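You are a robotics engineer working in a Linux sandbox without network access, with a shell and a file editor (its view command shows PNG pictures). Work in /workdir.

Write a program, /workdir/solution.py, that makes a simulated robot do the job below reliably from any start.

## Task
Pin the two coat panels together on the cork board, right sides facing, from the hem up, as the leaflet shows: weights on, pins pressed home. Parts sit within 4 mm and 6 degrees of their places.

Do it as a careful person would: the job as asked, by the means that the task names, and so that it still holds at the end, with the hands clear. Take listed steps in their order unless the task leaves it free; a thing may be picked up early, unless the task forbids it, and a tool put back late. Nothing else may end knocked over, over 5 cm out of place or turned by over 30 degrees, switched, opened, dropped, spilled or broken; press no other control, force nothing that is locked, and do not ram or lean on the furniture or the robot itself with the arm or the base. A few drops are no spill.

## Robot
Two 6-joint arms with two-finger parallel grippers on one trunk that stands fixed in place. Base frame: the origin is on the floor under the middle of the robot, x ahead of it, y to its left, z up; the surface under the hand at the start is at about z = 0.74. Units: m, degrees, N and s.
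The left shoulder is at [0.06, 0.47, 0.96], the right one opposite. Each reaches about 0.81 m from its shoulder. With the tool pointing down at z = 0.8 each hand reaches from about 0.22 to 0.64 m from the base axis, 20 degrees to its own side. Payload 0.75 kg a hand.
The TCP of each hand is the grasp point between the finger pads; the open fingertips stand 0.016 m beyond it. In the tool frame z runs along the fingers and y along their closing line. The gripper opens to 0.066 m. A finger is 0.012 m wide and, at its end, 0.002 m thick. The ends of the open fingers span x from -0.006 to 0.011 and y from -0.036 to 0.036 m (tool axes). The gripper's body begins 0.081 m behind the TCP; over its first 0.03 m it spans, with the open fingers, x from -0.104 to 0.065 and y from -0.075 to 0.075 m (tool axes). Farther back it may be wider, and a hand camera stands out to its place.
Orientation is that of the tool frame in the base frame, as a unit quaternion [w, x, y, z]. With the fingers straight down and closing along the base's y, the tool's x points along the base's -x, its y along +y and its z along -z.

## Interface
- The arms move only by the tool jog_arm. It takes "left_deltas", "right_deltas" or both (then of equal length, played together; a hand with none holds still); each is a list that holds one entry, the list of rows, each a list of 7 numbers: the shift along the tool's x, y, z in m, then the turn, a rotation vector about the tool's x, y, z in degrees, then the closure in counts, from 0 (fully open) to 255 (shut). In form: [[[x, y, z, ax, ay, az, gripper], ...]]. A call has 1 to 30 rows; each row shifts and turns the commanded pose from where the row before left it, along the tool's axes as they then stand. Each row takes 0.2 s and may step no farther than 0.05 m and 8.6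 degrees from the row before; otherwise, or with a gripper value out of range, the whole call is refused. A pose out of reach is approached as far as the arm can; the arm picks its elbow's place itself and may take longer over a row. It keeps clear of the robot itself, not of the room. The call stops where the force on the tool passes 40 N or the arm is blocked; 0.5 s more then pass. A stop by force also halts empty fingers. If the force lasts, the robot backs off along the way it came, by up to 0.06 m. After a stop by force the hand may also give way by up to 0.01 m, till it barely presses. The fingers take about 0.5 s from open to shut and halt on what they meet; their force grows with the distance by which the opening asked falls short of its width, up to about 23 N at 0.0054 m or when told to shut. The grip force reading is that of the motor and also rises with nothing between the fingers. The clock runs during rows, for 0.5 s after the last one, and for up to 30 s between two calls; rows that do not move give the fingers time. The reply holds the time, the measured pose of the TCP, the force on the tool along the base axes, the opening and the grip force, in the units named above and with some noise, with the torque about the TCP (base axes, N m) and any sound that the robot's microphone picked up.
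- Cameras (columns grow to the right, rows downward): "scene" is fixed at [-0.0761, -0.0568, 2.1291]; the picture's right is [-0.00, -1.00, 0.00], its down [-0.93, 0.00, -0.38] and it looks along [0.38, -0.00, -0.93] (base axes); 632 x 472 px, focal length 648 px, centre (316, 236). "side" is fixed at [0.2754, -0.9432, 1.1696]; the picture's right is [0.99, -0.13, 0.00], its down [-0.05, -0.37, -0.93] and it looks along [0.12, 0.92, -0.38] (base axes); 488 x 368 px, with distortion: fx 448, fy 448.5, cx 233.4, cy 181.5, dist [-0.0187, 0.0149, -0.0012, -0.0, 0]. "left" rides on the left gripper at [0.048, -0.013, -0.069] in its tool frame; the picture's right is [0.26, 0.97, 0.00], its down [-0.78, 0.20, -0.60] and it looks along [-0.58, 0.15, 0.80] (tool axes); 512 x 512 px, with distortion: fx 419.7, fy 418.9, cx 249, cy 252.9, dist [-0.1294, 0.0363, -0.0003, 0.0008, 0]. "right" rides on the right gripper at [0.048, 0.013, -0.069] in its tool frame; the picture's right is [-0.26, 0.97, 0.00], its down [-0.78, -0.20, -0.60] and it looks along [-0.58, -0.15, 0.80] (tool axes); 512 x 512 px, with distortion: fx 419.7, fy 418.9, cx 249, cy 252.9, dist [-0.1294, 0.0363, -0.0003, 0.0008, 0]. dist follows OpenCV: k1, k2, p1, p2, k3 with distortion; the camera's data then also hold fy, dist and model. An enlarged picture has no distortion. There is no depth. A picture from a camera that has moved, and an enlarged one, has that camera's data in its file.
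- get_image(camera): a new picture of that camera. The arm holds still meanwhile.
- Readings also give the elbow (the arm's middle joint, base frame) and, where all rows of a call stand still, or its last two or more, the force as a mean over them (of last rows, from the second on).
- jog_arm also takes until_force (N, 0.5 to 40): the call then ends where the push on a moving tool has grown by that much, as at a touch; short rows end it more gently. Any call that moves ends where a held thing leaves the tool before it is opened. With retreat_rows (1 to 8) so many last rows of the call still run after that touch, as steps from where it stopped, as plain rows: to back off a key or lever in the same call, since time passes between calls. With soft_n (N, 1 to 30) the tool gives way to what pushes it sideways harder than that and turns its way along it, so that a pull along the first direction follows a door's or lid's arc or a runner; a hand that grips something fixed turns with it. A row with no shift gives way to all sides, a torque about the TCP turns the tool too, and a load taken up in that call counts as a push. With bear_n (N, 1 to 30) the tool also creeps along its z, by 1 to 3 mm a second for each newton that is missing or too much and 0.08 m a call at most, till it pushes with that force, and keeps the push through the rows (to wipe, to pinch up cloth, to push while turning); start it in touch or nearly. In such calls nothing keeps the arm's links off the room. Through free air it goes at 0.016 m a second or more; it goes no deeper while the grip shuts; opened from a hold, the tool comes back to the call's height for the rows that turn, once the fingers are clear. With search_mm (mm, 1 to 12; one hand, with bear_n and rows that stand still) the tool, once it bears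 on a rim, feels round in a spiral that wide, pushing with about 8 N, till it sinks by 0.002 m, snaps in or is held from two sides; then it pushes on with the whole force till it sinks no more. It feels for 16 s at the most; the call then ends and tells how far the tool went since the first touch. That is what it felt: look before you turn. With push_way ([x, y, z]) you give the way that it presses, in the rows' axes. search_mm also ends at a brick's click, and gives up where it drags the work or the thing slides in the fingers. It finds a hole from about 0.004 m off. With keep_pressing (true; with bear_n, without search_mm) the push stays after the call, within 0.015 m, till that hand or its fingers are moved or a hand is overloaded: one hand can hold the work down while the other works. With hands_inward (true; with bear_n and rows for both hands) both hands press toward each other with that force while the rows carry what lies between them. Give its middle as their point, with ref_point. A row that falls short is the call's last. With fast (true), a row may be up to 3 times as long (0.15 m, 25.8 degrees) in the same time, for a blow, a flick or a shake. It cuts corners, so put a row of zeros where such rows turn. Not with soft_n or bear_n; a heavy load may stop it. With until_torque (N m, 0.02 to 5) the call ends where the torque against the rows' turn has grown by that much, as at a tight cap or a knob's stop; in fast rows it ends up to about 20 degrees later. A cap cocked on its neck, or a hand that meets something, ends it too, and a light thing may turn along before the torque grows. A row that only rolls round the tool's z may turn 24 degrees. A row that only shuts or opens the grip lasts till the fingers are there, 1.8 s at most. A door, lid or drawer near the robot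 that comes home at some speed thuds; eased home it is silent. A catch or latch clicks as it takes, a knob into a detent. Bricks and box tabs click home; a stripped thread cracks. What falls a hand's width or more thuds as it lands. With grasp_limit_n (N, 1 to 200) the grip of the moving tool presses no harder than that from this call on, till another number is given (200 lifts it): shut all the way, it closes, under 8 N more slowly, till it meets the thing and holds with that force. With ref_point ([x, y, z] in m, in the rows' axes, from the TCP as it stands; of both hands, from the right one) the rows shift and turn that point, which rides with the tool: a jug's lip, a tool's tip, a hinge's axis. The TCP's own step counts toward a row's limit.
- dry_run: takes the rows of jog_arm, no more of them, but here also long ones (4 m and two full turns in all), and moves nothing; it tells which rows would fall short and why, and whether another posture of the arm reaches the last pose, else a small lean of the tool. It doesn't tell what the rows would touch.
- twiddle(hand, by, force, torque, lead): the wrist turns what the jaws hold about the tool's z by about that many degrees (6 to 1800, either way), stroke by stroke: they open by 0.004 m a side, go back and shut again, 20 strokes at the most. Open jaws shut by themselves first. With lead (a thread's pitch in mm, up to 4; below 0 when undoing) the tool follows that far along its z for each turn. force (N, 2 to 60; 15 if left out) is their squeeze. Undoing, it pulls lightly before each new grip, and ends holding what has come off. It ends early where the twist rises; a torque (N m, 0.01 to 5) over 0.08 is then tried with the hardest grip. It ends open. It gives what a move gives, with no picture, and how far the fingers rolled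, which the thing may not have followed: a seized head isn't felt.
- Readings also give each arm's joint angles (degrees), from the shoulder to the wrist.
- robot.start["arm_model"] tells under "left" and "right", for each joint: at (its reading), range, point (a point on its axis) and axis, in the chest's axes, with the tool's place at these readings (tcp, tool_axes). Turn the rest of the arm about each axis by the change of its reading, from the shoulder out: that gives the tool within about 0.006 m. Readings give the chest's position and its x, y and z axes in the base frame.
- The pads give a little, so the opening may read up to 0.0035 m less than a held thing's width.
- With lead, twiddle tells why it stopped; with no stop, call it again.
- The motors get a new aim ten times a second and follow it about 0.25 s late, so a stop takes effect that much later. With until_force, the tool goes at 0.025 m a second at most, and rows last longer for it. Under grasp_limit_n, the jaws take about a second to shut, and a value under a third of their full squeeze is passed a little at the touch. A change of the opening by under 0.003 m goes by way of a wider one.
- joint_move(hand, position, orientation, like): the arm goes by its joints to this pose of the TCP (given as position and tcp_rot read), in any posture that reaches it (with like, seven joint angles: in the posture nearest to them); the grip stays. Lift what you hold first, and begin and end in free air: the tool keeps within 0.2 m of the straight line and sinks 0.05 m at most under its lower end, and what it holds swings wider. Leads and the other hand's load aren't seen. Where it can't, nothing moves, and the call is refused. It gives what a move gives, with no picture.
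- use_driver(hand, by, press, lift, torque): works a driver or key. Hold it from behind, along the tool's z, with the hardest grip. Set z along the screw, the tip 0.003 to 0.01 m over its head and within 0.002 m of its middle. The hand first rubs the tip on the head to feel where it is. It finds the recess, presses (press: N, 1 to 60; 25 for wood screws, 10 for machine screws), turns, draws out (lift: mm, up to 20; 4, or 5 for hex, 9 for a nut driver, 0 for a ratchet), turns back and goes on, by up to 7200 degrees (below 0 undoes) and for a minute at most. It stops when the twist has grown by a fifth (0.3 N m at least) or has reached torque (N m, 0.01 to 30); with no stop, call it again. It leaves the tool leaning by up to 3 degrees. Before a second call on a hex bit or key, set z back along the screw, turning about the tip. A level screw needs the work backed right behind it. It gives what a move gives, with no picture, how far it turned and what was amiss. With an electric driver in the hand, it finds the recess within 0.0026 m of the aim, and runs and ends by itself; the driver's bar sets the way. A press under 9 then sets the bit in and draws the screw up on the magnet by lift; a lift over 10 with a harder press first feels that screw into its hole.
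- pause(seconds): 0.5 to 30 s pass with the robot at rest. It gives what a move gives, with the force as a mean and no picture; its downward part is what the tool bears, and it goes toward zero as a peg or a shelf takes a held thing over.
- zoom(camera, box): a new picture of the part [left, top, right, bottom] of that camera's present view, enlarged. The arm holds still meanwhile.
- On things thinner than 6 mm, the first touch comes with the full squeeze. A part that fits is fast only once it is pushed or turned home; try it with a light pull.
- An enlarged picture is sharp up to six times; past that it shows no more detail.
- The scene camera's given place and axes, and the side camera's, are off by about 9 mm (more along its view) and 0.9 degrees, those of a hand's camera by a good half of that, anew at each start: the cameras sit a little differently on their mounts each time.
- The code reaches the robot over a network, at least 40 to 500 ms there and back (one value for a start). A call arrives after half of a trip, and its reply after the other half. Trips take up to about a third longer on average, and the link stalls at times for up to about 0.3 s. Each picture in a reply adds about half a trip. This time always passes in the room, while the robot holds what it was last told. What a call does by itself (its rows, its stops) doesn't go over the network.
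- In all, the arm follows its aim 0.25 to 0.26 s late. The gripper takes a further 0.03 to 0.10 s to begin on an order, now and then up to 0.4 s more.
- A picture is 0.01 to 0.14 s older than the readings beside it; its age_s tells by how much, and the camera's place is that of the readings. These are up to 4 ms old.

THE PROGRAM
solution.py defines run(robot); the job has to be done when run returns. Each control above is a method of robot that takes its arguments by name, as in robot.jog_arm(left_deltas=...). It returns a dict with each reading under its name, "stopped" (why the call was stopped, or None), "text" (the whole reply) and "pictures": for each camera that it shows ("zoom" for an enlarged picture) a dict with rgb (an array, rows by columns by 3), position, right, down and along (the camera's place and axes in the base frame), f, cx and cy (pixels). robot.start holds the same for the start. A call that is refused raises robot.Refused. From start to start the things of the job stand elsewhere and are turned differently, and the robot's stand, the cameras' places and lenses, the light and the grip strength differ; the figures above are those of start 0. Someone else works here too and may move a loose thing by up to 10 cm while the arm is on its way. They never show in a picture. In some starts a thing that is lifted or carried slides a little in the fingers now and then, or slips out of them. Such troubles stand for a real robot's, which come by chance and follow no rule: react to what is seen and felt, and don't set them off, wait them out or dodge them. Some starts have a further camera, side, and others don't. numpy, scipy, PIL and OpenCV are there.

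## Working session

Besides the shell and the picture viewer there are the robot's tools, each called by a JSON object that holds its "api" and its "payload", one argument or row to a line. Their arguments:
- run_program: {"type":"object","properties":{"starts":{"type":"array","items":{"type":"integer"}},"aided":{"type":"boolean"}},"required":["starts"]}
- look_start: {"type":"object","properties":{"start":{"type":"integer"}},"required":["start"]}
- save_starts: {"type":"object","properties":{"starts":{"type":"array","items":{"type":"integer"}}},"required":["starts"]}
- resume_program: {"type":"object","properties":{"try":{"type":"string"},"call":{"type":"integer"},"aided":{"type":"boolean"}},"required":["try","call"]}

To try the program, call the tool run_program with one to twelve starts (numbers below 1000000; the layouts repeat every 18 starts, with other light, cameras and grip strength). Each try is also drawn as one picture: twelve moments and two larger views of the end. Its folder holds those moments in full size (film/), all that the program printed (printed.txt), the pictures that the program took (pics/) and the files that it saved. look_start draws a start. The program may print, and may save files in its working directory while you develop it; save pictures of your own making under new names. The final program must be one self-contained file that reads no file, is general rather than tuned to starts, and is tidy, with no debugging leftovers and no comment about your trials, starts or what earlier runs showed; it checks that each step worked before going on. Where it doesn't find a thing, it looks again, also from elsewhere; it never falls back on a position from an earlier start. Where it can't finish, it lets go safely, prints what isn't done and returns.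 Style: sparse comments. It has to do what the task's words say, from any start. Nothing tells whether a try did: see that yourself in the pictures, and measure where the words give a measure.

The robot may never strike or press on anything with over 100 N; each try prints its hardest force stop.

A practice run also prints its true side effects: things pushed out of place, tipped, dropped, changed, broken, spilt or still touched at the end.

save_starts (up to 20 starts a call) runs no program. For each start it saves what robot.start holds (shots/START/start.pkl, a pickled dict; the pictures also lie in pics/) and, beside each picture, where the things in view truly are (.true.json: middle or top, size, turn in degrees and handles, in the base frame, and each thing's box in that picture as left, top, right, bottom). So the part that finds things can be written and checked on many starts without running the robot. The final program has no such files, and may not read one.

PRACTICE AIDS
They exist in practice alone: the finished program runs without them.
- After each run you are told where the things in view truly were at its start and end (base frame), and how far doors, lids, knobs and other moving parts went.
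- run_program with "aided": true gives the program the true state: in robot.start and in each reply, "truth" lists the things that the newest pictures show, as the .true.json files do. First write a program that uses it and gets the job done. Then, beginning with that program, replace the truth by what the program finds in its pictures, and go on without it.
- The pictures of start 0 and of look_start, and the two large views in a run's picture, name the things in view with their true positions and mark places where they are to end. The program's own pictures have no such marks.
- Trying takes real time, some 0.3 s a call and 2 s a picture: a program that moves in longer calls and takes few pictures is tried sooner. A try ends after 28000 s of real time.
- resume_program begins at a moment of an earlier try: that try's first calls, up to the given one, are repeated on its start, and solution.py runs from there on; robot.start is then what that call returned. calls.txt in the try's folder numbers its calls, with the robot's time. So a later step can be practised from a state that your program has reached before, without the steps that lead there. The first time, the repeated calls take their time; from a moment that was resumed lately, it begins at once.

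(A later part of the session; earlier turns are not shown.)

```bash
cd /workdir && cat src/i_pins.py; cat off.py; cat S L R K build.sh; ls
```

```text
    def lookout(self, arm, tool, point):
        """(cost, posture) of the best place for the other hand's camera to look across one hand's work."""
        other, room, options = self.arms[arm is self.left], self.room(*self.loose), [(np.inf, None)]
        busy, hand = apply(tool, np.concatenate(hand_points(0.02))[::2]), np.concatenate(hand_points(FULL_OPENING))[::2]
        for across, tilt, distance in product(range(40, 141, 10), range(12, 61, 8), mm(190, 220, 250, 290, 340)):
            turn = lean(heading(tool[:3, 2]) + across * arm.side, tilt)
            pose = placing(other.mount[:3, 3], point - distance * turn @ other.gaze, turn)
            q = other.solve(pose)
            if q is not None and norm(apply(pose, hand)[:, None, :2] - busy[:, :2]).min() > 0.025:
                hidden = room.cast(lift(circle(point, 0.004), point[2] + 0.001), -turn @ other.gaze) < distance
                options.append((strain(q) + ((across - 90) / 30) ** 2 + ((tilt - 30) / 15) ** 2 + distance / 0.1
                                + 5 * hidden.mean(), q))
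        return min(options, key=lambda option: option[0])

    def two_views(self, arm, mouth):
        """Pictures of a hole from both hands, set against its rim; the working hand's comes last."""
        other = self.arms[arm is self.left]
        other.grip(FULL_OPENING)
        self.travel(other, *cheapest([self.lookout(arm, arm.pose, mouth)], "watch the pin"))
        other.rest()
        around = np.concatenate([lift(circle(mouth, 0.011), mouth[2] + z) for z in (-0.002, 0.042)])
        views = other.photo(around), arm.photo(around)
        views[0].hidden, views[1].hidden = views[0].hidden + views[1].hidden, []
        for view in views:
            off = find_hole(view, mouth)
            self.unsure |= off is None or norm(off) > 0.0009
            view.pose = shifted(view.pose, 0 if off is None else -off)
        return views

    def sight(self, arm, pin, hold, mouth):
        """How a pin is held and how far the hand is off, seen from two sides against the hole."""
        views, room = self.two_views(arm, mouth), self.room(pin)
        error = (views[1].pose - arm.camera_at(arm.q))[:3, 3]
        hand = shifted(arm.pose, error)
        guess = pin.pose = hand @ inv(hold); case('sight', views, room, pin)  # DBG
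        pin.pose = pin.refine(views, room, hand @ inv(hold), IN_HAND, (0, -8, 8))
        log('sight', show(inv(guess) @ pin.pose), 'point', (apply(pin.pose, pin.point) - mouth) * 1000, 'axis', np.degrees(pin.pose[:2, 2]))  # DBG
        for v, n in zip(views, 'ab'): drawn(v, pin, pin.pose, n, lift(circle(mouth, HOLE_RADIUS), mouth[2]))  # DBG
        if not (arm.gripping and any(pin.shown(view, room, pin.pose) for view in views)):
            raise Failure(f"the {pin.name} slipped")
        return inv(pin.pose) @ hand, error

    def press(self, arm, tool, point):
        """Leads a point of the tool straight down to its place in a pose and presses, till a pin snaps home."""
        def miss():
            return apply(arm.pose, point) - apply(tool, point)

        def stroke(way, bias):
            for start, end in zip(STROKE, STROKE[1:]):
                heights, forces, limits = np.linspace(start, end, 5)[1:].T
                going = arm.sink([shifted(tool, bias + z * Z) for z in heights], forces, way)
                log('   press', forces[-1], miss() * 1000, arm.read('force'))  # DBG
                if not going or self.rig.snapped or not -0.0025 < miss()[2] < limits[-1]:
                    break
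                bias = bias - 0.4 * lift(miss())
            return self.rig.snapped or miss()[2] < STROKE[-1, 2]

        for attempt in range(14):
            hover = (STROKE[0, 0] + 0.003 * (attempt == 0)) * Z
            way = arm.poise(shifted(tool, arm.bias + hover))
            off = miss() - hover
            log('   poise', off * 1000)  # DBG
            if norm(off) > 0.012:
                raise Failure(f"the {arm.name} arm does not follow its aim")
            if attempt and norm(off[:2]) < 0.00065 + 0.00005 * attempt:
                if stroke(way, arm.bias - off * Z):
                    return arm.rest()
                break
            arm.bias = np.clip(arm.bias - max(0.7 / (1 + attempt / 2), 0.4) * off, -0.005, 0.005)
        arm.glide(shifted(arm.pose, 0.008 * Z), shifted(tool, HOVER), step=0.004, free=False)
        raise Miss("the pin does not go into its hole")

    def insert(self, arm, pin, seat, hold, mouth):
        for tries_left in (3, 2, 1, 0):
            hold, error = self.sight(arm, pin, hold, mouth)
            self.only(arm)
            try:
                return self.press(arm, shifted(seat @ hold, -error), apply(inv(hold), pin.point))
            except Miss:
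                self.unsure = True
                if not tries_left:
                    raise

    def thumb(self, pin, seat):
        """Presses a pin that stands in its hole home with the shut fingertips."""
        room, top, options = self.room(pin), apply(seat, -pin.foot), []
        for arm, tilt, turn in product(self.arms, (15, 30, 42, 52), (-20, 0, 20)):
            tool = placing(TIP_CORNERS[1], top, lean(arm.bearing(top) + turn, tilt))
            options.append((arm.access(tool, lead_in(tool))[0] + crowding(room, tool, 0) + (tilt / 50) ** 2, arm, tool))
        arm, tool = cheapest(options, "press the pin home")
        self.only(arm)
        arm.grip(0.03)
        self.approach(arm, tool, rise=lead_in(tool))
        self.check_pin(arm, pin, seat)
        arm.grip(0)
        self.press(arm, tool, TIP_CORNERS[1])
        arm.glide(shifted(arm.pose, lead_in(tool)))
        arm.grip(0.03)
        if self.check_pin(arm, pin, seat) > 0.0003 and not self.rig.snapped:
            raise Failure(f"the {pin.name} does not go home")

    def check_pin(self, arm, pin, seat):
        """Looks at a pin in its hole; returns how far it stands above its seat."""
        pin.pose, pin.creases = seat, (4, 5, 8)
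        view, room = self.close_up(arm, pin, 0.003), self.room(pin)
        case('check', [view], room, pin)  # DBG
        pin.pose = pin.refine([view], room, seat, IN_HOLE)
        drawn(view, pin, pin.pose, 'end')  # DBG
        log('PIN', len(self.placed) - 1, (pin.pose - seat)[:3, 3] * 1000, np.degrees(pin.pose[:2, 2]))  # DBG
        if not pin.shown(view, room, pin.pose):
            raise Failure(f"the {pin.name} does not stand in its hole")
        return (pin.pose - seat)[2, 3]

    def bring_pin(self, index, seat):
        if self.unsure or index < 3:
            self.check_panels(self.panels)
            self.arrange(self.panels, mm(1.4, 1.6), index)
        self.unsure = False
        mouth = apply(self.narrow.pose, HOLES[index] + THICK / 2 * Z)
        arm, pin, hold = self.fetch(Pin(PIN_COLOURS[index]), seat)
        # The needle has to find both the panels' holes and the one in the cork.
        aim = shifted(seat, 0.4 * lift(mouth - seat[:3, 3]))
        aim, = cheapest([self.seating(arm, self.room(pin), aim, pin.width, hold)], f"set the {pin.name}")
        self.approach(arm, shifted(aim @ hold, 0.004 * Z), pin, rise=0.025 * Z)
        arm.glide(shifted(aim @ hold, HOVER))
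        self.rig.snapped = False
        self.insert(arm, pin, aim, hold, mouth)
        self.let_go(arm, 0.005)
        self.check_pin(arm, pin, seat)
        return pin

    def set_pin(self, index):
        seat = self.board @ frame(HOLES[index] + 2 * THICK * Z - Pin.foot)
        pin = self.standing(Pin(PIN_COLOURS[index]), seat, 0.005) or self.bring_pin(index, seat)
        if not self.rig.snapped:
            self.thumb(pin, seat)
        pin.pose, self.rig.snapped = seat, False
        self.loose.remove(pin)
        self.placed.append(pin)

    def clear(self):
        """Puts back what the hands hold and takes them out of the way."""
        for arm in sorted(self.arms, key=lambda arm: arm.berth is not None):
            if arm.berth is None:
                arm.release(SLACK * bool(arm.closure < 255))
            if arm.pose[2, 3] < 0.06:
                arm.glide(shifted(arm.pose, 0.03 * Z))
            elif arm.pose[2, 2] > -0.45:
                arm.glide(shifted(arm.pose, 0.06 * arm.side * Y))
            if arm.berth is not None and arm.gripping:
                self.shunned.append(arm.berth)
                self.put_back(arm)
            arm.release(0)
            self.park(arm)

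    def review(self):
        """Finds the weights afresh."""
        self.placed = [thing for thing in self.placed if isinstance(thing, Pin)]
        self.recover()

    def recover(self):
        self.clear()
        self.look_round(self.overhead.look(plane(*WORK_AREA, 0.005, 0), 4.0))

    def attempt(self, step):
        """Does a step, looking round afresh after each failure; tells whether it was done."""
        for failures in range(9):
            try:
                if failures and self.board is not None:
                    self.recover()
                step()
                return True
            except (Failure, self.rig.robot.Refused, ValueError, cv2.error) as failure:
                print(f"Setback: {failure}.")
                log('FAILURE', failure, '' if isinstance(failure, Failure) else traceback.format_exc()); truth(self, True)  # DBG
        return False

    def steps(self):
        yield "find the kit", self.survey
        for arm in self.arms:
            yield f"calibrate the {arm.name} arm", partial(self.calibrate, arm)
        yield "free the pins", self.free_pins
        for index, panel in enumerate(self.panels):
            yield f"lay the {panel.name}", partial(self.lay_panel, index)
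        for index, ring in enumerate(RINGS):
            yield f"set weight {index + 1}", partial(self.set_weight, ring, 0.0025)
        for index in range(len(HOLES)):
            yield f"set pin {index + 1}", partial(self.set_pin, index)
        yield "look the work over", self.review
        for index, ring in enumerate(RINGS):
            yield f"check weight {index + 1}", partial(self.set_weight, ring, 0.0033)


def run(robot):
    job = Job(robot)
    steps = list(job.steps())
    while steps and job.attempt(steps[0][1]):
        steps.pop(0)
    job.attempt(job.clear)
    print("Not done: " + ", ".join(name for name, _ in steps) + "." if steps else "The panels are pinned together.")
"""offline helpers"""
import glob, json, os, pickle, sys
import numpy as np
from PIL import Image
src = ''.join(open(f).read() for f in sorted(glob.glob('/workdir/src/[a-z]_*.py')))
open('/workdir/tmp/lib.py', 'w').write(src)
exec(compile(src, '/workdir/tmp/lib.py', 'exec'))
np.set_printoptions(precision=2, suppress=True, linewidth=220)
def log(*a): print(*[round(float(v), 3) if isinstance(v, (float, np.floating)) else v for v in a])
def show(T): return '%s %s' % ((T[:3, 3] * 1000).round(1), np.degrees(turn_of(T)).round(1))
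def keep(*a, **k): pass
def pic(f):
    d = json.load(open(f[:-4] + '.json')); d['rgb'] = np.array(Image.open(f).convert('RGB')); return d
class Replay:
    def __init__(s, run):
        s.files = [f for f in sorted(glob.glob(run + '/pics/*.png')) if '/000_' not in f]
        s.robot = s; s.start = {'pictures': {'scene': pic(run + '/pics/000_scene.png')}}
    def picture(s, cam, box=None): return View(pic(s.files.pop(0)))
def save(name, img, k=1):
    im = Image.fromarray(np.clip(img, 0, 255).astype(np.uint8))
    if k != 1: im = im.resize((int(im.width * k), int(im.height * k)), Image.BICUBIC)
    im.save('/workdir/tmp/' + name)
def dots(view, pts, k=1, img=None, col=(0, 255, 255), r=1):
    img = cv2.resize(view.rgb, None, fx=k, fy=k, interpolation=cv2.INTER_CUBIC) if img is None else img
    for p in view.project(pts):
        cv2.circle(img, tuple(np.round(((p + .5) * k - .5)).astype(int).tolist()), r, col, -1)
    return img
def tile(ims, cols):
    h = max(i.shape[0] for i in ims); w = max(i.shape[1] for i in ims)
    M = np.zeros((h * ((len(ims) + cols - 1) // cols), w * cols, 3), np.float32)
    for k, i in enumerate(ims): M[k // cols * h:k // cols * h + i.shape[0], k % cols * w:k % cols * w + i.shape[1]] = i
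    return M
def unpickle(path):
    u = pickle.Unpickler(open('/workdir/runs/' + path, 'rb')); u.persistent_load = lambda n: None if n == 'robot' else globals()[n]
    return u.load()[0]

def case(*a): pass
Arm.skew = np.zeros(3)
def uncase(path):
    packed, r, kind, colour, pose = pickle.load(open(path, 'rb')); views = []
    for d in packed:
        v = View(dict(rgb=d['rgb'], f=1, cx=0, cy=0, right=X, down=Y, along=Z, position=X)); d.pop('rgb'); v.__dict__.update(d); views.append(v)
    room = Room.__new__(Room); room.__dict__.update(r)
    return views, room, globals()[kind](colour, pose)

class FakeRobot:
    Refused = KeyError
    def __init__(s, run):
        s.files = [f for f in sorted(glob.glob('/workdir/runs/' + run + '/pics/*.png')) if '/000_' not in f]
        s.start = {'pictures': {'scene': pic('/workdir/runs/' + run + '/pics/000_scene.png')}}
    def get_image(s, camera): return dict(text='', pictures={camera: pic(s.files.pop(0))})
    def zoom(s, camera, box): return dict(text='', pictures={'zoom': pic(s.files.pop(0))})
def first_views(run):
    o = Overhead(Rig(FakeRobot(run))); return o.find_mat()[1]
def views_at(run, call, job):
    """the run of overhead zooms that ends at this call"""
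    d = '/workdir/runs/' + run
    L = [l.split() for l in open(d + '/calls.txt') if l[0].isdigit()]
    fs = sorted((f for f in glob.glob(d + '/pics/*.png') if '/000_' not in f), key=lambda f: int(os.path.basename(f).split('_')[0]))
    at = dict(zip([int(l[0]) for l in L if l[-1] in ('zoom', 'get_image')], fs)); out = []
    g = MAT_COLOUR / np.median(job.rig.mat_colours['scene'][:9], 0)
    while call in at and 'zoom' in at[call]:
        v = View(pic(at[call]), g); call -= 1
        if norm((v.given - job.overhead.lens.given)[:3, 3]) > .01: break
        v.pose = job.overhead.lens.pose; out.append(v)
    return out[::-1]
#!/bin/bash
# S runprefix : short summary of each try
for d in /workdir/runs/$1*; do echo "== $(basename $d)"; grep -A12 Traceback $d/printed.txt | tail -6
grep -E "${2:-FAILURE|STOPPED|END}" $d/log.txt | tr -s ' ' | sed -E 's/\[ /[/g; s/ \]/]/g' | cut -c1-170
grep STEP $d/log.txt | sed -E 's/^\[([0-9]+) ([0-9]+)\/[0-9]+\] STEP ([0-9]+).*/\3:\1@\2/' | xargs
grep TRUTH $d/log.txt | tail -1 | tr -s ' ' | sed -E 's/\[ /[/g; s/ \]/]/g'; done
#!/bin/bash
# L [regex to show] [run dir glob] : latest log
d=$(ls -d /workdir/runs/${2:-}* | tail -1); tail -8 $d/printed.txt
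if [ -n "$1" ]; then grep -E "$1" $d/log.txt; else grep -vE "\] +(fix|cheapest|shown|seen|board|dump|[lr] miss|NOTE|hole|press [035].0) " $d/log.txt; fi | tr -s ' ' | sed -E 's/^\[([0-9]+) [0-9\/]+\]/\1/; s/\[ /[/g; s/ \]/]/g' | cut -c1-330
#!/bin/bash
# R run from to [exclude regex]
awk -F'[][ ]' -v a=$2 -v b=$3 '$2>=a && $2<=b' /workdir/runs/$1/log.txt | grep -vE "\] +(${4:-fix|cheapest|seen|board|dump})" | tr -s ' ' | sed -E 's/^\[([0-9]+) [0-9\/]+\]/\1/; s/\[ /[/g; s/ \]/]/g' | cut -c1-${W:-170}
#!/bin/bash
# K run from to [cols] [scale] [regex]: montage of the debug pictures in a range of calls
cd /workdir/runs/$1; f=$(ls k*.png | grep -E "${6:-.}" | awk -v a=$2 -v b=$3 '{n=substr($0,2)+0} n>=a && n<=b' | sort -V); python3 /workdir/mont.py /workdir/tmp/m.png ${4:-5} ${5:-0.5} $f
#!/bin/bash
# usage: build.sh [experiment.py]  -> debug build with the experiment's run() last
cd /workdir; cat src/[a-z]_*.py src/dbg.py $1 > solution.py; python3 -m py_compile solution.py
K
L
R
S
__pycache__
build.sh
exp
mont.py
off.py
pics
runs
shots
solution.py
src
start0
tmp
```

```bash
cd /workdir && cat tmp/lays.py; python3 tmp/lays.py 059 -n | cut -c1-200 | head -150
```

```text
import sys,glob,re
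for d in sorted(sum((glob.glob('/workdir/runs/%s*'%p) for p in sys.argv[1:]),[])):
    try: L=open(d+'/log.txt').read().split('\n')
    except: continue
    out=[];on=False
    for l in L:
        if 'STEP 3' in l: on=True
        if 'STEP 5' in l: break
        if not on: continue
        t=re.sub(r'\s+',' ',l.split('] ',1)[-1]).replace('[ ','[').replace(' ]',']')
        if t.startswith(('turn ','carry ','shift ','push ')): out.append(t.split()[0].upper()+t.split()[1][0])
        elif t.strip().startswith('let go'): out.append('lg'+t.split('at ')[1].split(']')[0]+']')
        elif t.startswith('narrow panel') and 'S4' in out: out.append('N'+'['+t.split('[')[1].strip()+t.split()[-1][:-1])
        elif t.startswith('wide panel') and 'S4' not in out: out.append('W'+'['+t.split('[')[1].strip()+t.split()[-1][:-1])
        elif t.startswith('STEP 4'): out.append('S4')
        elif t.startswith('FAILURE'): out.append('F:'+t[8:40])
    s=' '.join(out)
    print(d.split('/')[-1], int(d.split('start')[-1].split('_')[0])%18, s.split('S4')[-1][:330] if '-n' in sys.argv else s[:600])
059_start100 10 
059_start73 1  TURNr lg[-0.2 0.7 4.8] N[-0.1 4.6 0.]0.3 PUSHl N[-0.3 0. 0.]0. PUSHl N[-0.4 -0.2 -0.]0.
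059_start76 4 
059_start77 5  TURNr lg[0.2 1.9 1.4] N[-0.4 5.2 0.]0.3 PUSHl N[0.3 -0. 0.]0. PUSHl N[0.1 -0.4 -0.]0. PUSHl N[-0. -0.4 -0.]0. PUSHl N[-0.1 -0.4 -0.]0. PUSHl N[-0.2 -0.3 -0.]0.1
059_start80 8  TURNr lg[0. 1.7 4.2] N[-0.2 10.6 0.]0.5 PUSHl N[0.4 0. 0.]-0. PUSHl N[0.2 0. 0.]-0.
059_start83 11  TURNr F:the narrow panel is not where it N[0.6 -217.7 -4.]-0. N[2.4 -204.8 -4.]-0. TURNr lg[-0.8 -2. 0.6] N[2.6 -0. 0.]-0. SHIFTl F:the left hand missed the narrow  N[2.6 0.5 0.]0. SHI
059_start84 12  TURNr lg[1.6 0.9 3.] N[-0.4 4. 0.]0.2 PUSHr N[-0. 2.2 0.]0.1 PUSHr N[-0.1 2.1 -0.]0.1 PUSHr N[-0.1 1.5 0.]0. PUSHr N[-0.2 -0.4 0.]0.1
059_start87 15  TURNr lg[1. 0.3 2.] N[-0.4 45.3 0.]0.1 PUSHr N[4.2 0.3 -0.]-0.2 F:there is no way to turn the wide N[3.9 -0.1 1.3]-0.2 PUSHr N[2.5 0.2 -0.]-0.1 PUSHr N[2.6 0.4 -0.]0. PUSHr N[0.1 0.6 -
059_start90 0  TURNr lg[0.2 0.3 1.8] N[-0.2 4.8 0.]0.6 PUSHr N[0.2 -0.3 0.]0.
059_start92 2  TURNr lg[0. -0.2 1.4] N[-0.4 5.2 0.]0.1 PUSHr N[0.6 5.2 0.]0. PUSHr N[1.4 5.2 0.]-0. PUSHr N[3.4 0. 0.]-0.5 PUSHr N[2.3 0.4 0.]-0.1 PUSHl N[2.1 0.5 0.]0. PUSHl N[2.1 0.5 0.]0. PUSHl N[2
059_start96 6  TURNr lg[-0.1 -0.8 0.8] N[0.5 8.5 -0.]0.1 PUSHr N[-0.1 0.7 0.]0.4 PUSHl N[0.7 -0.3 0.]0.
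059_start97 7  TURNr lg[-1.3 -0. 0.4] N[0. 3.7 0.]0.1 PUSHl N[-0.1 -0.2 0.]0.1
```

```bash
cd /workdir && for r in 92 84 77; do echo == $r; awk '/STEP 4/{on=1} on' runs/059_start$r/log.txt | grep -E "push|miss|panel|flat" | tr -s ' ' | sed -E 's/^\[([0-9]+) [0-9\/]+\]/\1/; s/\[ /[/g; s/ \]/]/g' | cut -c1-110 | awk '/push/{n++} n>=1 && n<=6'; done
```

```text
== 92
501 push right [-2.02 10.05 20.12] [-1.61 -0.44 20.12] 25.0
504 r miss [-0.2 0.7 0.7] 0.3 F [-2 -2 0] o 0.0
505 r miss [-0.4 3. 2.5] 0.6 F [-1 -3 1] o 0.0
506 r miss [1.2 1.8 2.3] 0.8 F [-1 -1 2] o 0.0
507 r miss [1.1 1.4 2.4] 0.6 F [-1 0 1] o 0.0
508 r miss [1.4 1.2 2.2] 0.7 F [2 2 4] o 0.0
512 narrow panel 0.869 [0.6 5.2 0.] [-0. 0. 0.]
512 wide panel 1.0 [0.6 -0.5 0.] [-0. 0. 0.]
512 push right [-0.14 9.97 20.12] [-1.71 -0.52 20.12] 25.0
514 r miss [0.4 1.5 3.2] 0.4 F [-5 -10 1] o 0.0
515 r miss [0.3 5.6 1.1] 1.0 F [4 9 0] o 0.0
516 r miss [-0.2 2.2 2.7] 0.8 F [1 2 0] o 0.0
517 r miss [0.6 2.1 2.4] 0.9 F [-1 -3 3] o 0.0
518 r miss [1.4 1.8 2.7] 1.1 F [5 8 4] o 0.0
522 narrow panel 0.85 [1.4 5.2 0.] [-0. 0. -0.]
522 wide panel 1.0 [1.5 -0.5 0.] [-0. 0. -0.]
522 push right [7.56 9.9 20.12] [4.17 -0.42 20.12] 25.0
526 r miss [1.2 -0.6 1.6] 0.4 F [-5 -8 1] o 0.0
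527 r miss [-0.1 5.9 2.3] 1.0 F [0 4 -1] o 0.0
528 r miss [-1.7 3.1 0.7] 0.6 F [2 4 0] o 0.0
529 r miss [-1.8 2.3 0.7] 0.5 F [0 3 2] o 0.0
530 r miss [-0.9 0.1 0.8] 0.7 F [0 1 0] o 0.0
534 narrow panel 0.781 [3.4 0. 0.] [-0. 0. -0.5]
534 wide panel 0.991 [2.2 -0.2 0.] [0. 0. -0.1]
534 push right [159.53 -2.18 21.22] [151.03 2.15 21.22] 40.0
538 r miss [1. 0.2 -0.2] 0.4 F [4 2 -1] o 0.0
539 r miss [4.6 -2.5 0.2] 0.6 F [-2 -2 0] o 0.0
540 r miss [3.9 -1.5 0.3] 0.7 F [1 -1 2] o 0.0
541 r miss [3. -2.8 1.9] 0.8 F [6 4 1] o 0.0
542 r miss [2.5 -0.4 2.3] 0.9 F [2 0 0] o 0.0
548 narrow panel 0.889 [2.3 0.4 0.] [-0. -0. -0.1]
548 wide panel 0.991 [2.1 -0.1 0.] [0. 0. 0.]
548 push left [158.83 -1.66 21.22] [151.08 -3.37 21.22] 40.0
553 l miss [1. -0.9 -0.5] 0.4 F [-1 1 0] o 0.0
554 l miss [4. 1.1 -0.6] 0.7 F [-1 1 0] o 0.0
555 l miss [2.7 1.2 0.5] 0.5 F [-6 7 0] o 0.0
556 l miss [2.3 0.9 0.8] 0.6 F [8 -5 0] o 0.0
557 l miss [1.1 1.6 2.7] 0.8 F [-4 5 2] o 0.0
563 narrow panel 0.909 [2.1 0.5 0.] [-0. -0. 0.]
563 wide panel 0.991 [2.1 -0.1 0.] [0. 0. 0.]
563 push left [158.69 -1.2 21.22] [150.98 -2.93 21.22] 40.0
567 l miss [2.6 -1.7 3.] 0.8 F [3 -3 -1] o 0.0
568 l miss [3.8 0.8 -0.4] 0.6 F [9 -7 -1] o 0.0
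569 l miss [2.4 2.4 1.1] 0.4 F [1 1 1] o 0.0
570 l miss [2.7 2.3 0.2] 0.8 F [2 -1 0] o 0.0
571 l miss [2.6 2.5 0.4] 0.8 F [-2 3 -1] o 0.0
577 narrow panel 0.901 [2.1 0.5 0.] [-0. 0. 0.]
577 wide panel 0.991 [2.1 -0.1 0.] [0. 0. 0.]
== 84
134 push right [5.09 8.72 20.12] [3.91 -0.5 20.12] 25.0
137 r miss [-0.4 -0. 0.] 0.1 F [-2 -3 1] o 0.0
138 r miss [-0.1 2.7 0.4] 0.7 F [1 2 -1] o 0.0
139 r miss [-0.4 2.5 0.1] 0.7 F [2 3 2] o 0.0
140 r miss [-0.5 2.2 0.1] 0.7 F [1 3 2] o 0.0
141 r miss [-0.8 1.4 0.] 0.7 F [0 3 1] o 0.0
145 narrow panel 0.938 [-0. 2.2 0.] [0. 0. 0.1]
145 wide panel 0.98 [0.1 0.6 0.] [0. 0. 0.]
145 push right [6.37 6.75 20.12] [4. -0.49 20.12] 25.0
147 r miss [1. -1. 0.] 0.3 F [-2 -4 0] o 0.0
148 r miss [0.8 1.4 0.] 0.4 F [-1 -1 -1] o 0.0
149 r miss [0.8 1.4 -0.3] 0.5 F [1 2 3] o 0.0
150 r miss [-0.9 0.6 0.6] 0.6 F [-2 -1 0] o 0.0
154 narrow panel 0.954 [-0.1 2.1 -0.] [0. -0. 0.1]
154 wide panel 0.95 [0. 0.6 0.] [0. 0. 0.]
154 push right [-0.07 8.97 18.] [-1.03 1.5 18.] 0.0
158 r miss [1.6 0.2 3.5] 0.3 F [-3 -4 0] o 0.0
159 r miss [-0.4 1.7 -0.3] 0.3 F [-5 -5 -1] o 0.0
160 r miss [-0.9 1.6 -0.6] 0.5 F [1 3 1] o 0.0
161 r miss [-0.9 1.1 -0.4] 0.7 F [7 10 4] o 0.0
162 r miss [-1.7 0.9 0.8] 0.6 F [-2 0 -1] o 0.0
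168 narrow panel 0.935 [-0.1 1.5 0.] [-0. 0. 0.]
168 wide panel 0.96 [0. 0.6 0.] [0. 0. 0.]
168 push right [0.89 8.09 18.] [-1.26 1.54 18.] 0.0
172 r miss [0.4 0.5 0.9] 0.2 F [-8 -9 0] o 0.0
173 r miss [-0.1 1.3 -0.3] 0.3 F [-6 -5 -1] o 0.0
174 r miss [-0.3 1.3 0.3] 0.4 F [3 4 0] o 0.0
175 r miss [-0.7 -0.4 -0.3] 0.4 F [-7 -7 -1] o 0.0
181 narrow panel 0.974 [-0.2 -0.4 0.] [-0. -0. 0.1]
181 wide panel 0.961 [-0. 0.6 0.] [0. 0. 0.]
184 flat 0.966 [0.1 -0.2 0.1] [-0.4 -0.2 -0.1] [0.06 0.19 0.31 0.47 0.65]
185 STEP 5 lay the narrow panel True clock 402.1
185 cheapest carry the narrow panel 2.214
190 r miss [-0.1 -0.7 0.2] 0.1 F [-3 -3 0] o 50.0
193 cheapest lay the narrow panel down 0.446
196 cheapest lay the narrow panel down 0.446
197 r miss [-0.8 0. -0.3] 0.2 F [-2 -1 -2] o 39.3
198 r miss [0.7 0.3 -1.5] 0.2 F [5 4 -2] o 39.3
206 narrow panel 0.912 [-0.2 0.4 0.] [-0. 0. 0.1]
206 wide panel 0.97 [-0. 0.8 0.] [0. 0. 0.1]
209 flat 0.723 [-0. -0.2 -0.2] [-0.2 0. -0.1] [-0.03 -0.07 -0.12 -0.15 -0.17]
210 push left [9.76 31.17 18.12] [6.65 25.72 18.12] 25.0
216 l miss [2.1 -1.6 1.1] 0.5 F [1 -2 1] o 0.0
217 l miss [1.9 -0.1 1.2] 0.3 F [-1 3 -1] o 0.0
218 l miss [1.8 -0.1 1.1] 0.3 F [-4 6 0] o 0.0
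219 l miss [3.7 -0.5 1.2] 0.6 F [0 3 0] o 0.0
220 l miss [3.5 -0.4 1.2] 0.6 F [0 4 0] o 0.0
226 narrow panel 0.98 [-0.3 -0.4 0.] [-0. 0. 0.1]
226 wide panel 0.99 [0.4 0.5 -0.] [-0. -0. 0.1]
228 flat 0.959 [0.1 -0.2 0.1] [-0. -0.1 -0.1] [0.02 0.09 0.15 0.23 0.3]
229 STEP 7 lay the narrow panel True clock 483.5
== 77
125 push left [2.72 7.42 21.22] [1.4 -3.05 21.22] 40.0
128 l miss [0.9 -0.5 1.3] 0.3 F [-3 3 -1] o 0.0
129 l miss [1.6 0.2 1.9] 0.3 F [-3 5 1] o 0.0
130 l miss [1.7 -1.1 1.3] 0.4 F [1 3 1] o 0.0
134 narrow panel 0.953 [0.3 -0. 0.] [0. 0. 0.]
134 wide panel 1.0 [1.4 0.4 -0.] [-0. 0. 0.1]
134 push left [20.98 29.76 19.22] [17.81 23.75 19.22] 40.0
136 l miss [1.6 -0.6 1.4] 0.3 F [0 1 0] o 0.0
137 l miss [1.6 0.6 1.1] 0.3 F [-4 5 0] o 0.0
138 l miss [1.5 -0.5 1.3] 0.3 F [-2 1 1] o 0.0
142 narrow panel 0.99 [0.1 -0.4 -0.] [0. 0. 0.]
142 wide panel 0.99 [1.2 0.3 -0.] [-0. 0. 0.2]
142 push left [20.7 29.63 19.22] [17.64 23.83 19.22] 40.0
144 l miss [2. -0.4 1.4] 0.4 F [4 -4 -1] o 0.0
145 l miss [1.3 0.7 1.2] 0.3 F [-3 3 0] o 0.0
146 l miss [1.4 -0.5 1.4] 0.4 F [0 2 3] o 0.0
150 narrow panel 0.983 [-0. -0.4 -0.] [0. 0. 0.]
150 wide panel 0.981 [1.1 0.3 -0.] [-0. 0. 0.2]
150 push left [20.59 29.63 19.22] [17.57 23.88 19.22] 40.0
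152 l miss [0.1 -0.1 1.2] 0.1 F [-3 3 2] o 0.0
153 l miss [1.3 1.1 1.4] 0.4 F [0 0 0] o 0.0
154 l miss [1.4 -0.7 1.2] 0.5 F [-1 3 3] o 0.0
158 narrow panel 0.977 [-0.1 -0.4 -0.] [0. 0. 0.]
158 wide panel 0.97 [1.1 0.3 -0.] [-0. 0. 0.2]
158 push left [20.62 29.62 19.22] [17.59 23.87 19.22] 40.0
160 l miss [2.2 -1. 1.4] 0.3 F [1 -2 1] o 0.0
161 l miss [3.5 1.8 1.2] 0.5 F [2 1 5] o 0.0
162 l miss [2.5 -0.2 1.3] 0.7 F [5 -5 2] o 0.0
163 l miss [2.1 -0.7 1.5] 0.6 F [1 0 0] o 0.0
167 narrow panel 0.987 [-0.2 -0.3 -0.] [0. 0. 0.1]
167 wide panel 0.97 [0.9 0.3 -0.] [-0. 0. 0.1]
169 flat 0.909 [0.2 -0.6 -1.6] [-0.2 0.8 -0.4] [0.22 -0.6 -1.43 -2.23 -3.03]
170 STEP 5 lay the narrow panel True clock 394.6
170 cheapest carry the narrow panel 2.671
175 r miss [0.4 -0.5 0.5] 0.1 F [-2 -2 -1] o 52.1
178 cheapest lay the narrow panel down 0.51
181 cheapest lay the narrow panel down 0.511
182 r miss [0.6 0.2 2.1] 0.3 F [5 6 -1] o 41.8
183 r miss [0.8 -0.5 -0.8] 0.4 F [2 3 -1] o 41.8
189 narrow panel 0.963 [0.3 1.6 -0.] [0. 0. 0.6]
189 wide panel 1.0 [1.2 1.9 -0.] [-0. 0. 0.7]
192 flat 0.914 [0. -0.5 -2.4] [-0.8 0.7 -0.3] [-0.25 -1.06 -1.89 -2.64 -3.35]
193 push left [37.3 29.34 19.22] [35.11 21.5 19.22] 40.0
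196 l miss [2.4 -1.7 1.2] 0.8 F [7 -7 3] o 0.0
197 l miss [2.2 -0.2 2.] 0.6 F [1 0 0] o 0.0
198 l miss [2.6 -0.2 1.2] 0.6 F [6 -4 2] o 0.0
199 l miss [2.1 0.4 1.6] 0.2 F [-5 7 1] o 0.0
200 l miss [3.4 -0.1 1.4] 0.5 F [4 -3 2] o 0.0
204 narrow panel 0.97 [0.5 -0.3 -0.] [0. 0. 0.]
204 wide panel 0.971 [1.3 0.3 -0.] [-0. 0. 0.2]
```

```bash
cd /workdir && ls -lt exp | head -50; grep -il "drag\|rub" exp/*; cat exp/rail.py; grep -n "dump\|STEP" runs/059_start90/log.txt; W=120 ./R 059_start90 110 140
```

```text
total 124
-rw-r--r-- 1 agent agent  778 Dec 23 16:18 rail.py
-rw-r--r-- 1 agent agent 1184 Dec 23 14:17 fr.py
-rw-r--r-- 1 agent agent 1609 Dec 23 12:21 seam.py
-rw-r--r-- 1 agent agent  759 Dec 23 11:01 res.py
-rw-r--r-- 1 agent agent  830 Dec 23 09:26 pry.py
-rw-r--r-- 1 agent agent 1873 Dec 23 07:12 wedge4.py
-rw-r--r-- 1 agent agent 1963 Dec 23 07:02 wedge3.py
-rw-r--r-- 1 agent agent 1290 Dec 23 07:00 wedge2.py
-rw-r--r-- 1 agent agent 1554 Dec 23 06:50 wedge.py
-rw-r--r-- 1 agent agent  510 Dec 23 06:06 full.py
-rw-r--r-- 1 agent agent 1101 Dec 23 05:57 drag.py
-rw-r--r-- 1 agent agent  797 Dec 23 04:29 e9.py
-rw-r--r-- 1 agent agent  721 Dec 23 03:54 e10.py
-rw-r--r-- 1 agent agent 2212 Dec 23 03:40 e8.py
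-rw-r--r-- 1 agent agent 1884 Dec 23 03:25 e7.py
-rw-r--r-- 1 agent agent  650 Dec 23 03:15 e6.py
-rw-r--r-- 1 agent agent  786 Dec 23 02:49 e5.py
-rw-r--r-- 1 agent agent  455 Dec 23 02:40 e4.py
-rw-r--r-- 1 agent agent  841 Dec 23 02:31 e3.py
-rw-r--r-- 1 agent agent   59 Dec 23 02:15 e2.py
-rw-r--r-- 1 agent agent  681 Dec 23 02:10 e1.py
-rw-r--r-- 1 agent agent 1180 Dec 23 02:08 tips.py
-rw-r--r-- 1 agent agent 4292 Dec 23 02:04 reg.py
-rw-r--r-- 1 agent agent 1079 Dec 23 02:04 ba.py
-rw-r--r-- 1 agent agent 2478 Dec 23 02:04 ortho.py
-rw-r--r-- 1 agent agent 2176 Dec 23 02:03 fit2.py
-rw-r--r-- 1 agent agent 2537 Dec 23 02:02 fit.py
-rw-r--r-- 1 agent agent 1681 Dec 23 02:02 geo.py
-rw-r--r-- 1 agent agent 1325 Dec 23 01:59 grid.py
-rw-r--r-- 1 agent agent 3318 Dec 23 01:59 base0.py
exp/drag.py
def run(robot):
    job = Job(robot); steps = list(job.steps())
    def onto():
        old = Job.laying
        by = mm(0.5, -2.5, 8) if int(robot.start['left_position'][0] * 1e4) % 2 else mm(1.5, -4.5, 6)
        Job.laying = lambda s, a, p, h: (lambda c, pl: (c, shifted(pl, by)))(*old(s, a, p, h))
        try: job.carry_panel(job.narrow)
        finally: Job.laying = old
        job.check_panels(job.panels); log('FLAT?', by * 1000, job.lies_flat(job.narrow))
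    for k, (name, step) in enumerate(steps[:6] + [('onto', onto), steps[5]]):
        ok = job.attempt(step); log('STEP', k, name, ok, 'clock', job.rig.reading['clock'])
        if not ok: break
        dump(job, 'step%d' % k)
    job.attempt(job.clear); truth(job, True); log('END', ok, 'snaps', job.rig.snaps)
28:[13 142/29] STEP 0 find the kit True clock 5.5
29:[13 142/30] dump step0
40:[34 226/38] STEP 1 calibrate the left arm True clock 74.9
41:[34 226/38] dump step1
52:[57 284/46] STEP 2 calibrate the right arm True clock 110.9
53:[57 285/46] dump step2
54:[57 285/46] STEP 3 free the pins True clock 110.9
55:[57 285/46] dump step3
157:[174 647/90] STEP 4 lay the wide panel True clock 315.2
158:[174 647/90] dump step4
198:[225 852/100] STEP 5 lay the narrow panel True clock 409.6
199:[225 852/101] dump step5
220:[250 909/106] STEP 6 onto True clock 444.9
221:[250 909/106] dump step6
287:[317 1166/169] STEP 7 lay the narrow panel True clock 561.9
288:[317 1166/169] dump step7
110 RAISED the wide panel did not lie flat
110 FAILURE the wide panel did not lie flat 
111 TRUTH side [10 13 14] 4/0 front [3 -189 12] 180/180 b[-48 451 10]/30 b[56 388 13]/0 p[-110 -313 16]/0 p[-143 -368 2]
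127 narrow panel 0.998 [0.4 -216.1 -4.] [180. 0.1 -0.]
127 wide panel 0.35 [-5.5 -0. 4.1] [-0. 1.6 0.4]
127 wide panel 0.944 [7.6 12.7 0.] [0. -0. 3.6]
127 shown brass weight 0.785 0.976 264 [55.9 388.4 14.] [0. 0. -0.] [0. -0. 1.]
127 shown brass weight 0.633 0.976 281 [-48.4 450.2 10.9] [0.2 46. 173.9] [0. 0.49 0.87]
127 shown red pin 0.669 1.0 139 [149. -342.3 5.5] [82.4 43. 43.] [0.82 -0.57 0.]
127 shown red pin 0.695 1.0 113 [-109.7 -312.3 24.] [0. -2.7 0.] [-0.05 -0. 1.]
127 shown red pin 0.579 1.0 146 [-19.5 -280.8 5.5] [52.1 91. 91.] [0.86 0.51 -0.]
127 shown white pin 0.801 1.0 138 [102.1 -397.5 5.5] [79.6 50. 50.] [0.9 -0.43 -0.]
127 shown white pin 0.778 1.0 140 [53.1 -422.1 5.5] [77.5 -54.6 -54.6] [-0.94 -0.34 0.]
127 shown white pin 0.727 1.0 141 [66.9 -269.1 5.5] [56.6 86.1 86.1] [0.92 0.4 -0.]
127 shown white pin 0.716 1.0 144 [-143.2 -362.4 5.5] [4.9 -125. -125.] [-0.08 1. -0.]
127 shown white pin 0.709 1.0 145 [-53.3 -421.5 5.5] [64.5 76.3 76.3] [0.99 0.17 0.]
127 shown white pin 0.716 1.0 141 [-74. -274.8 5.5] [77. 55.5 55.5] [0.95 -0.32 -0.]
127 loose b[56 388 14]^ b[-48 450 11]^ r[149 -342 5] r[-110 -312 24]^ r[-19 -281 6] w[102 -397 5] w[53 -422 5] w[67 -269
127 push left [38.66 41.34 19.22] [33.93 20.17 19.22] 40.0
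131 l miss [0.1 -1. 1.] 0.3 F [-2 2 2] o 0.0
132 l miss [1.6 0.9 1.] 0.3 F [0 2 0] o 0.0
133 l miss [1.4 0.7 0.9] 0.2 F [0 1 0] o 0.0
134 l miss [2. 0.7 0.9] 0.3 F [-3 8 3] o 0.0
135 l miss [3.7 0.4 0.8] 0.4 F [-1 4 5] o 0.0
```

```bash
cd /workdir && head -8 exp/drag.py | cut -c1-200; grep -n "let go\|push\|turn \|carry \|STEP\|panel 0\.\|panel 1\." runs/059_start73/log.txt | cut -c1-120 | head -30; sed -n 118,135p runs/059_start73/calls.txt
```

```text
def slide(self, panel, arm, start, end, idle):
    log('slide', panel.name, DEPTH, OVER, arm.name, apply(start, TIP) * 1000, apply(end, TIP) * 1000, angle(end[:3, 2], -Z))
    way = unit((end - start)[:3, 3])
    self.only(arm); arm.grip(0); self.approach(arm, start)
    arm.glide(shifted(start, -0.003 * Z), step=0.008, free=False); armstate(arm, start)
    arm.glide(shifted(start, -DEPTH * Z), shifted(end, -DEPTH * Z + OVER * way), step=0.002, free=False); armstate(arm, end)
    arm.glide(shifted(end, 0.006 * Z), shifted(end, RISE))
Job.slide = slide
3:[13 18/5] narrow panel 0.991 [   0.1 -216.5   -4. ] [180.   0.  -0.]
4:[13 19/5] wide panel 0.855 [ -0.  215.3  -2. ] [ 0. -0.  0.]
28:[13 84/29] STEP 0 find the kit True clock 5.7
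40:[33 177/35] STEP 1 calibrate the left arm True clock 69.9
52:[53 239/42] STEP 2 calibrate the right arm True clock 106.2
54:[53 239/42] STEP 3 free the pins True clock 106.2
56:[53 240/42]    cheapest carry the wide panel 2.419
57:[53 240/42] carry left 0.059 [35.9 -8.6 13.3] [  0.9 148.   -0.3]
70:[67 285/43]    let go at [0.3 0.2 1. ] [ 0.  -0.1  0.1]
72:[73 299/43] wide panel 0.997 [-0.1  4.3  0. ] [ 0.  -0.  -0.1]
73:[73 300/43] push left [-15.01  39.96  19.83] [-15.86  30.31  19.83] 50.0
78:[81 329/44] wide panel 0.997 [-0.2 -0.2  0. ] [ 0. -0. -0.]
82:[85 338/45] STEP 4 lay the wide panel True clock 157.0
84:[85 341/48]    cheapest turn the narrow panel over 1.904
85:[85 341/48] turn right [ 18.7 -21.1 -10.2] [ -30.7   -0.8 -174.2] [-27.8 -25.4  11.3] [-175.9   -9.7  -31. ] [-163.8 
106:[114 474/50]    let go at [-0.2  0.7  4.8] [ 0.1 -0.4 -0. ]
108:[120 490/50] narrow panel 0.884 [-0.1  4.6  0. ] [ 0.  -0.   0.3]
109:[120 491/50] wide panel 1.0 [0.4 0.1 0. ] [0. 0. 0.]
110:[120 492/51] push left [ 2.4   6.95 20.12] [ 1.16 -2.92 20.12] 25.0
118:[131 575/51] narrow panel 0.899 [-0.3  0.   0. ] [0. 0. 0.]
119:[131 575/51] wide panel 1.0 [ 0.9  0.3 -0. ] [-0.   0.   0.1]
120:[131 575/51] push left [129.77  25.67  19.22] [124.11  22.04  19.22] 40.0
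128:[145 639/52] narrow panel 0.981 [-0.4 -0.2 -0. ] [0. 0. 0.]
129:[145 639/52] wide panel 1.0 [ 0.   0.3 -0. ] [-0.   0.   0.1]
133:[149 647/53] STEP 5 lay the narrow panel True clock 274.4
135:[149 650/56]    cheapest carry the narrow panel 2.757
136:[149 650/56] carry left 0.042 [-41.3 -26.9  16.9] [ -8.8 159.8   1.5]
148:[163 707/57]    let go at [-3.2 -3.4 -0.8] [-0.2  0.  -0. ]
150:[169 720/57] narrow panel 0.899 [-2.6 -1.5  3. ] [ 0.   1.2 -0.1]
151:[169 720/57] wide panel 1.0 [ 0.3  4.  -0. ] [-0.   0.   0.2]
118 227.9 s joint_move
119 228.0 s zoom
120 228.1 s zoom
121 229.6 s jog_arm
122 232.5 s joint_move
123 234.9 s jog_arm
124 236.9 s jog_arm
125 238.7 s jog_arm
126 240.7 s jog_arm
127 242.4 s jog_arm
128 244.4 s jog_arm
129 247.5 s joint_move
130 247.5 s zoom
131 247.7 s zoom
132 249.1 s joint_move
133 251.6 s joint_move
134 252.6 s joint_move
135 255.2 s jog_arm
```

```bash
cd /workdir && for d in $(grep -l "\] slide" runs/*/log.txt); do echo == $d; grep -A5 "\] slide" $d | grep -E "slide|panel|miss" | tr -s ' ' | sed -E 's/^\[([0-9]+) [0-9\/]+\]/\1/; s/\[ /[/g; s/ \]/]/g' | cut -c1-110 | head -14; done 2>/dev/null | head -90
```

```text
== runs/031_start3/log.txt
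196 slide narrow panel 0.002 right [-18.95 -16.23 22.13] [-20.56 -17.55 22.13] 25.0
198 r miss [1.2 -0.1 0.] 0.5 F [6 6 2] o 0.0
199 r miss [1. 0.4 1.9] 0.3 F [-7 -7 0] o 0.0
200 r miss [1. -0.9 0.2] 0.3 F [-3 -4 0] o 0.0
204 slide wide panel 0.002 left [-19.01 18.5 20.13] [-20.6 16.6 20.13] 25.0
206 l miss [1.6 0.3 0.4] 0.3 F [4 -5 3] o 0.0
207 l miss [3.6 1.9 0.4] 0.6 F [-3 3 1] o 0.0
208 l miss [3.3 1.8 0.1] 0.4 F [5 -4 4] o 0.0
209 l miss [3.4 1.7 0.1] 0.6 F [0 3 4] o 0.0
214 slide narrow panel 0.002 right [-18.51 -16.76 22.13] [-15.54 -13.62 22.13] 25.0
216 r miss [0.6 1.4 -0.] 0.3 F [1 1 2] o 0.0
217 r miss [0.2 0.3 1.3] 0.2 F [-1 -2 1] o 0.0
221 narrow panel 0.997 [2.2 1.2 0.] [-0. 0. 0.]
221 slide narrow panel 0.002 right [-16.82 -15.26 22.13] [-20.5 -17.64 22.13] 25.0
== runs/032_start3/log.txt
196 slide narrow panel 0.005 0.001 right [-18.95 -16.24 22.13] [-17.06 -15.05 22.13] 25.0
198 r miss [1.1 0.8 0.1] 0.3 F [2 3 1] o 0.0
199 r miss [2.1 2.2 0.3] 0.6 F [4 3 0] o 0.0
203 narrow panel 1.0 [2.2 1.9 0.] [-0. 0. 0.]
203 slide narrow panel 0.005 0.003 right [-16.87 -14.4 22.13] [-20.55 -17.54 22.13] 25.0
205 r miss [1.6 1. -0.] 0.4 F [-2 -4 2] o 0.0
206 r miss [1.2 1.1 0.3] 1.1 F [2 2 1] o 0.0
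210 narrow panel 0.997 [2.2 2. 0.] [-0. 0. 0.]
210 slide narrow panel 0.005 0.001 right [-16.85 -14.32 22.13] [-17.02 -15.02 22.13] 25.0
212 r miss [0.8 0.3 -0.] 0.2 F [3 3 2] o 0.0
213 r miss [1.3 1.3 0.] 0.9 F [8 7 1] o 0.0
217 narrow panel 0.993 [2.2 2.1 0.] [-0. 0. 0.]
217 slide wide panel 0.005 0.003 left [-16.89 20.36 20.13] [-20.5 16.66 20.13] 25.0
219 l miss [0.8 0.2 0.3] 0.3 F [4 -3 5] o 0.0
== runs/033_start3/log.txt
196 slide narrow panel 0.003 0.001 right [-18.95 -16.24 22.13] [-17.06 -15.05 22.13] 25.0
198 r miss [1.5 0.5 -0.1] 0.6 F [3 3 3] o 0.0
199 r miss [1.7 1.7 2.7] 0.4 F [-8 -8 0] o 0.0
203 narrow panel 1.0 [0.6 1.3 0.] [-0. 0. -0.]
203 slide narrow panel 0.003 0.008 right [-18.42 -15.05 22.13] [-20.54 -17.53 22.13] 25.0
205 r miss [2.7 0.8 0.] 0.6 F [1 1 0] o 0.0
206 r miss [-3. -4.7 0.3] 0.4 F [1 2 0] o 0.0
210 narrow panel 0.983 [-0.1 0.3 0.] [-0. 0. 0.1]
210 slide narrow panel 0.003 0.001 right [-19.13 -16.05 22.13] [-17.07 -15.07 22.13] 25.0
212 r miss [0.1 0.3 0.2] 0.2 F [-5 -5 1] o 0.0
213 r miss [1.7 2.3 3.2] 0.5 F [-8 -8 0] o 0.0
217 narrow panel 1.0 [2.1 2.2 0.] [-0. 0. 0.]
217 slide wide panel 0.003 0.008 left [-16.94 20.39 20.13] [-20.59 16.64 20.13] 25.0
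219 l miss [0.8 -0.1 0.2] 0.2 F [-2 2 4] o 0.0
```

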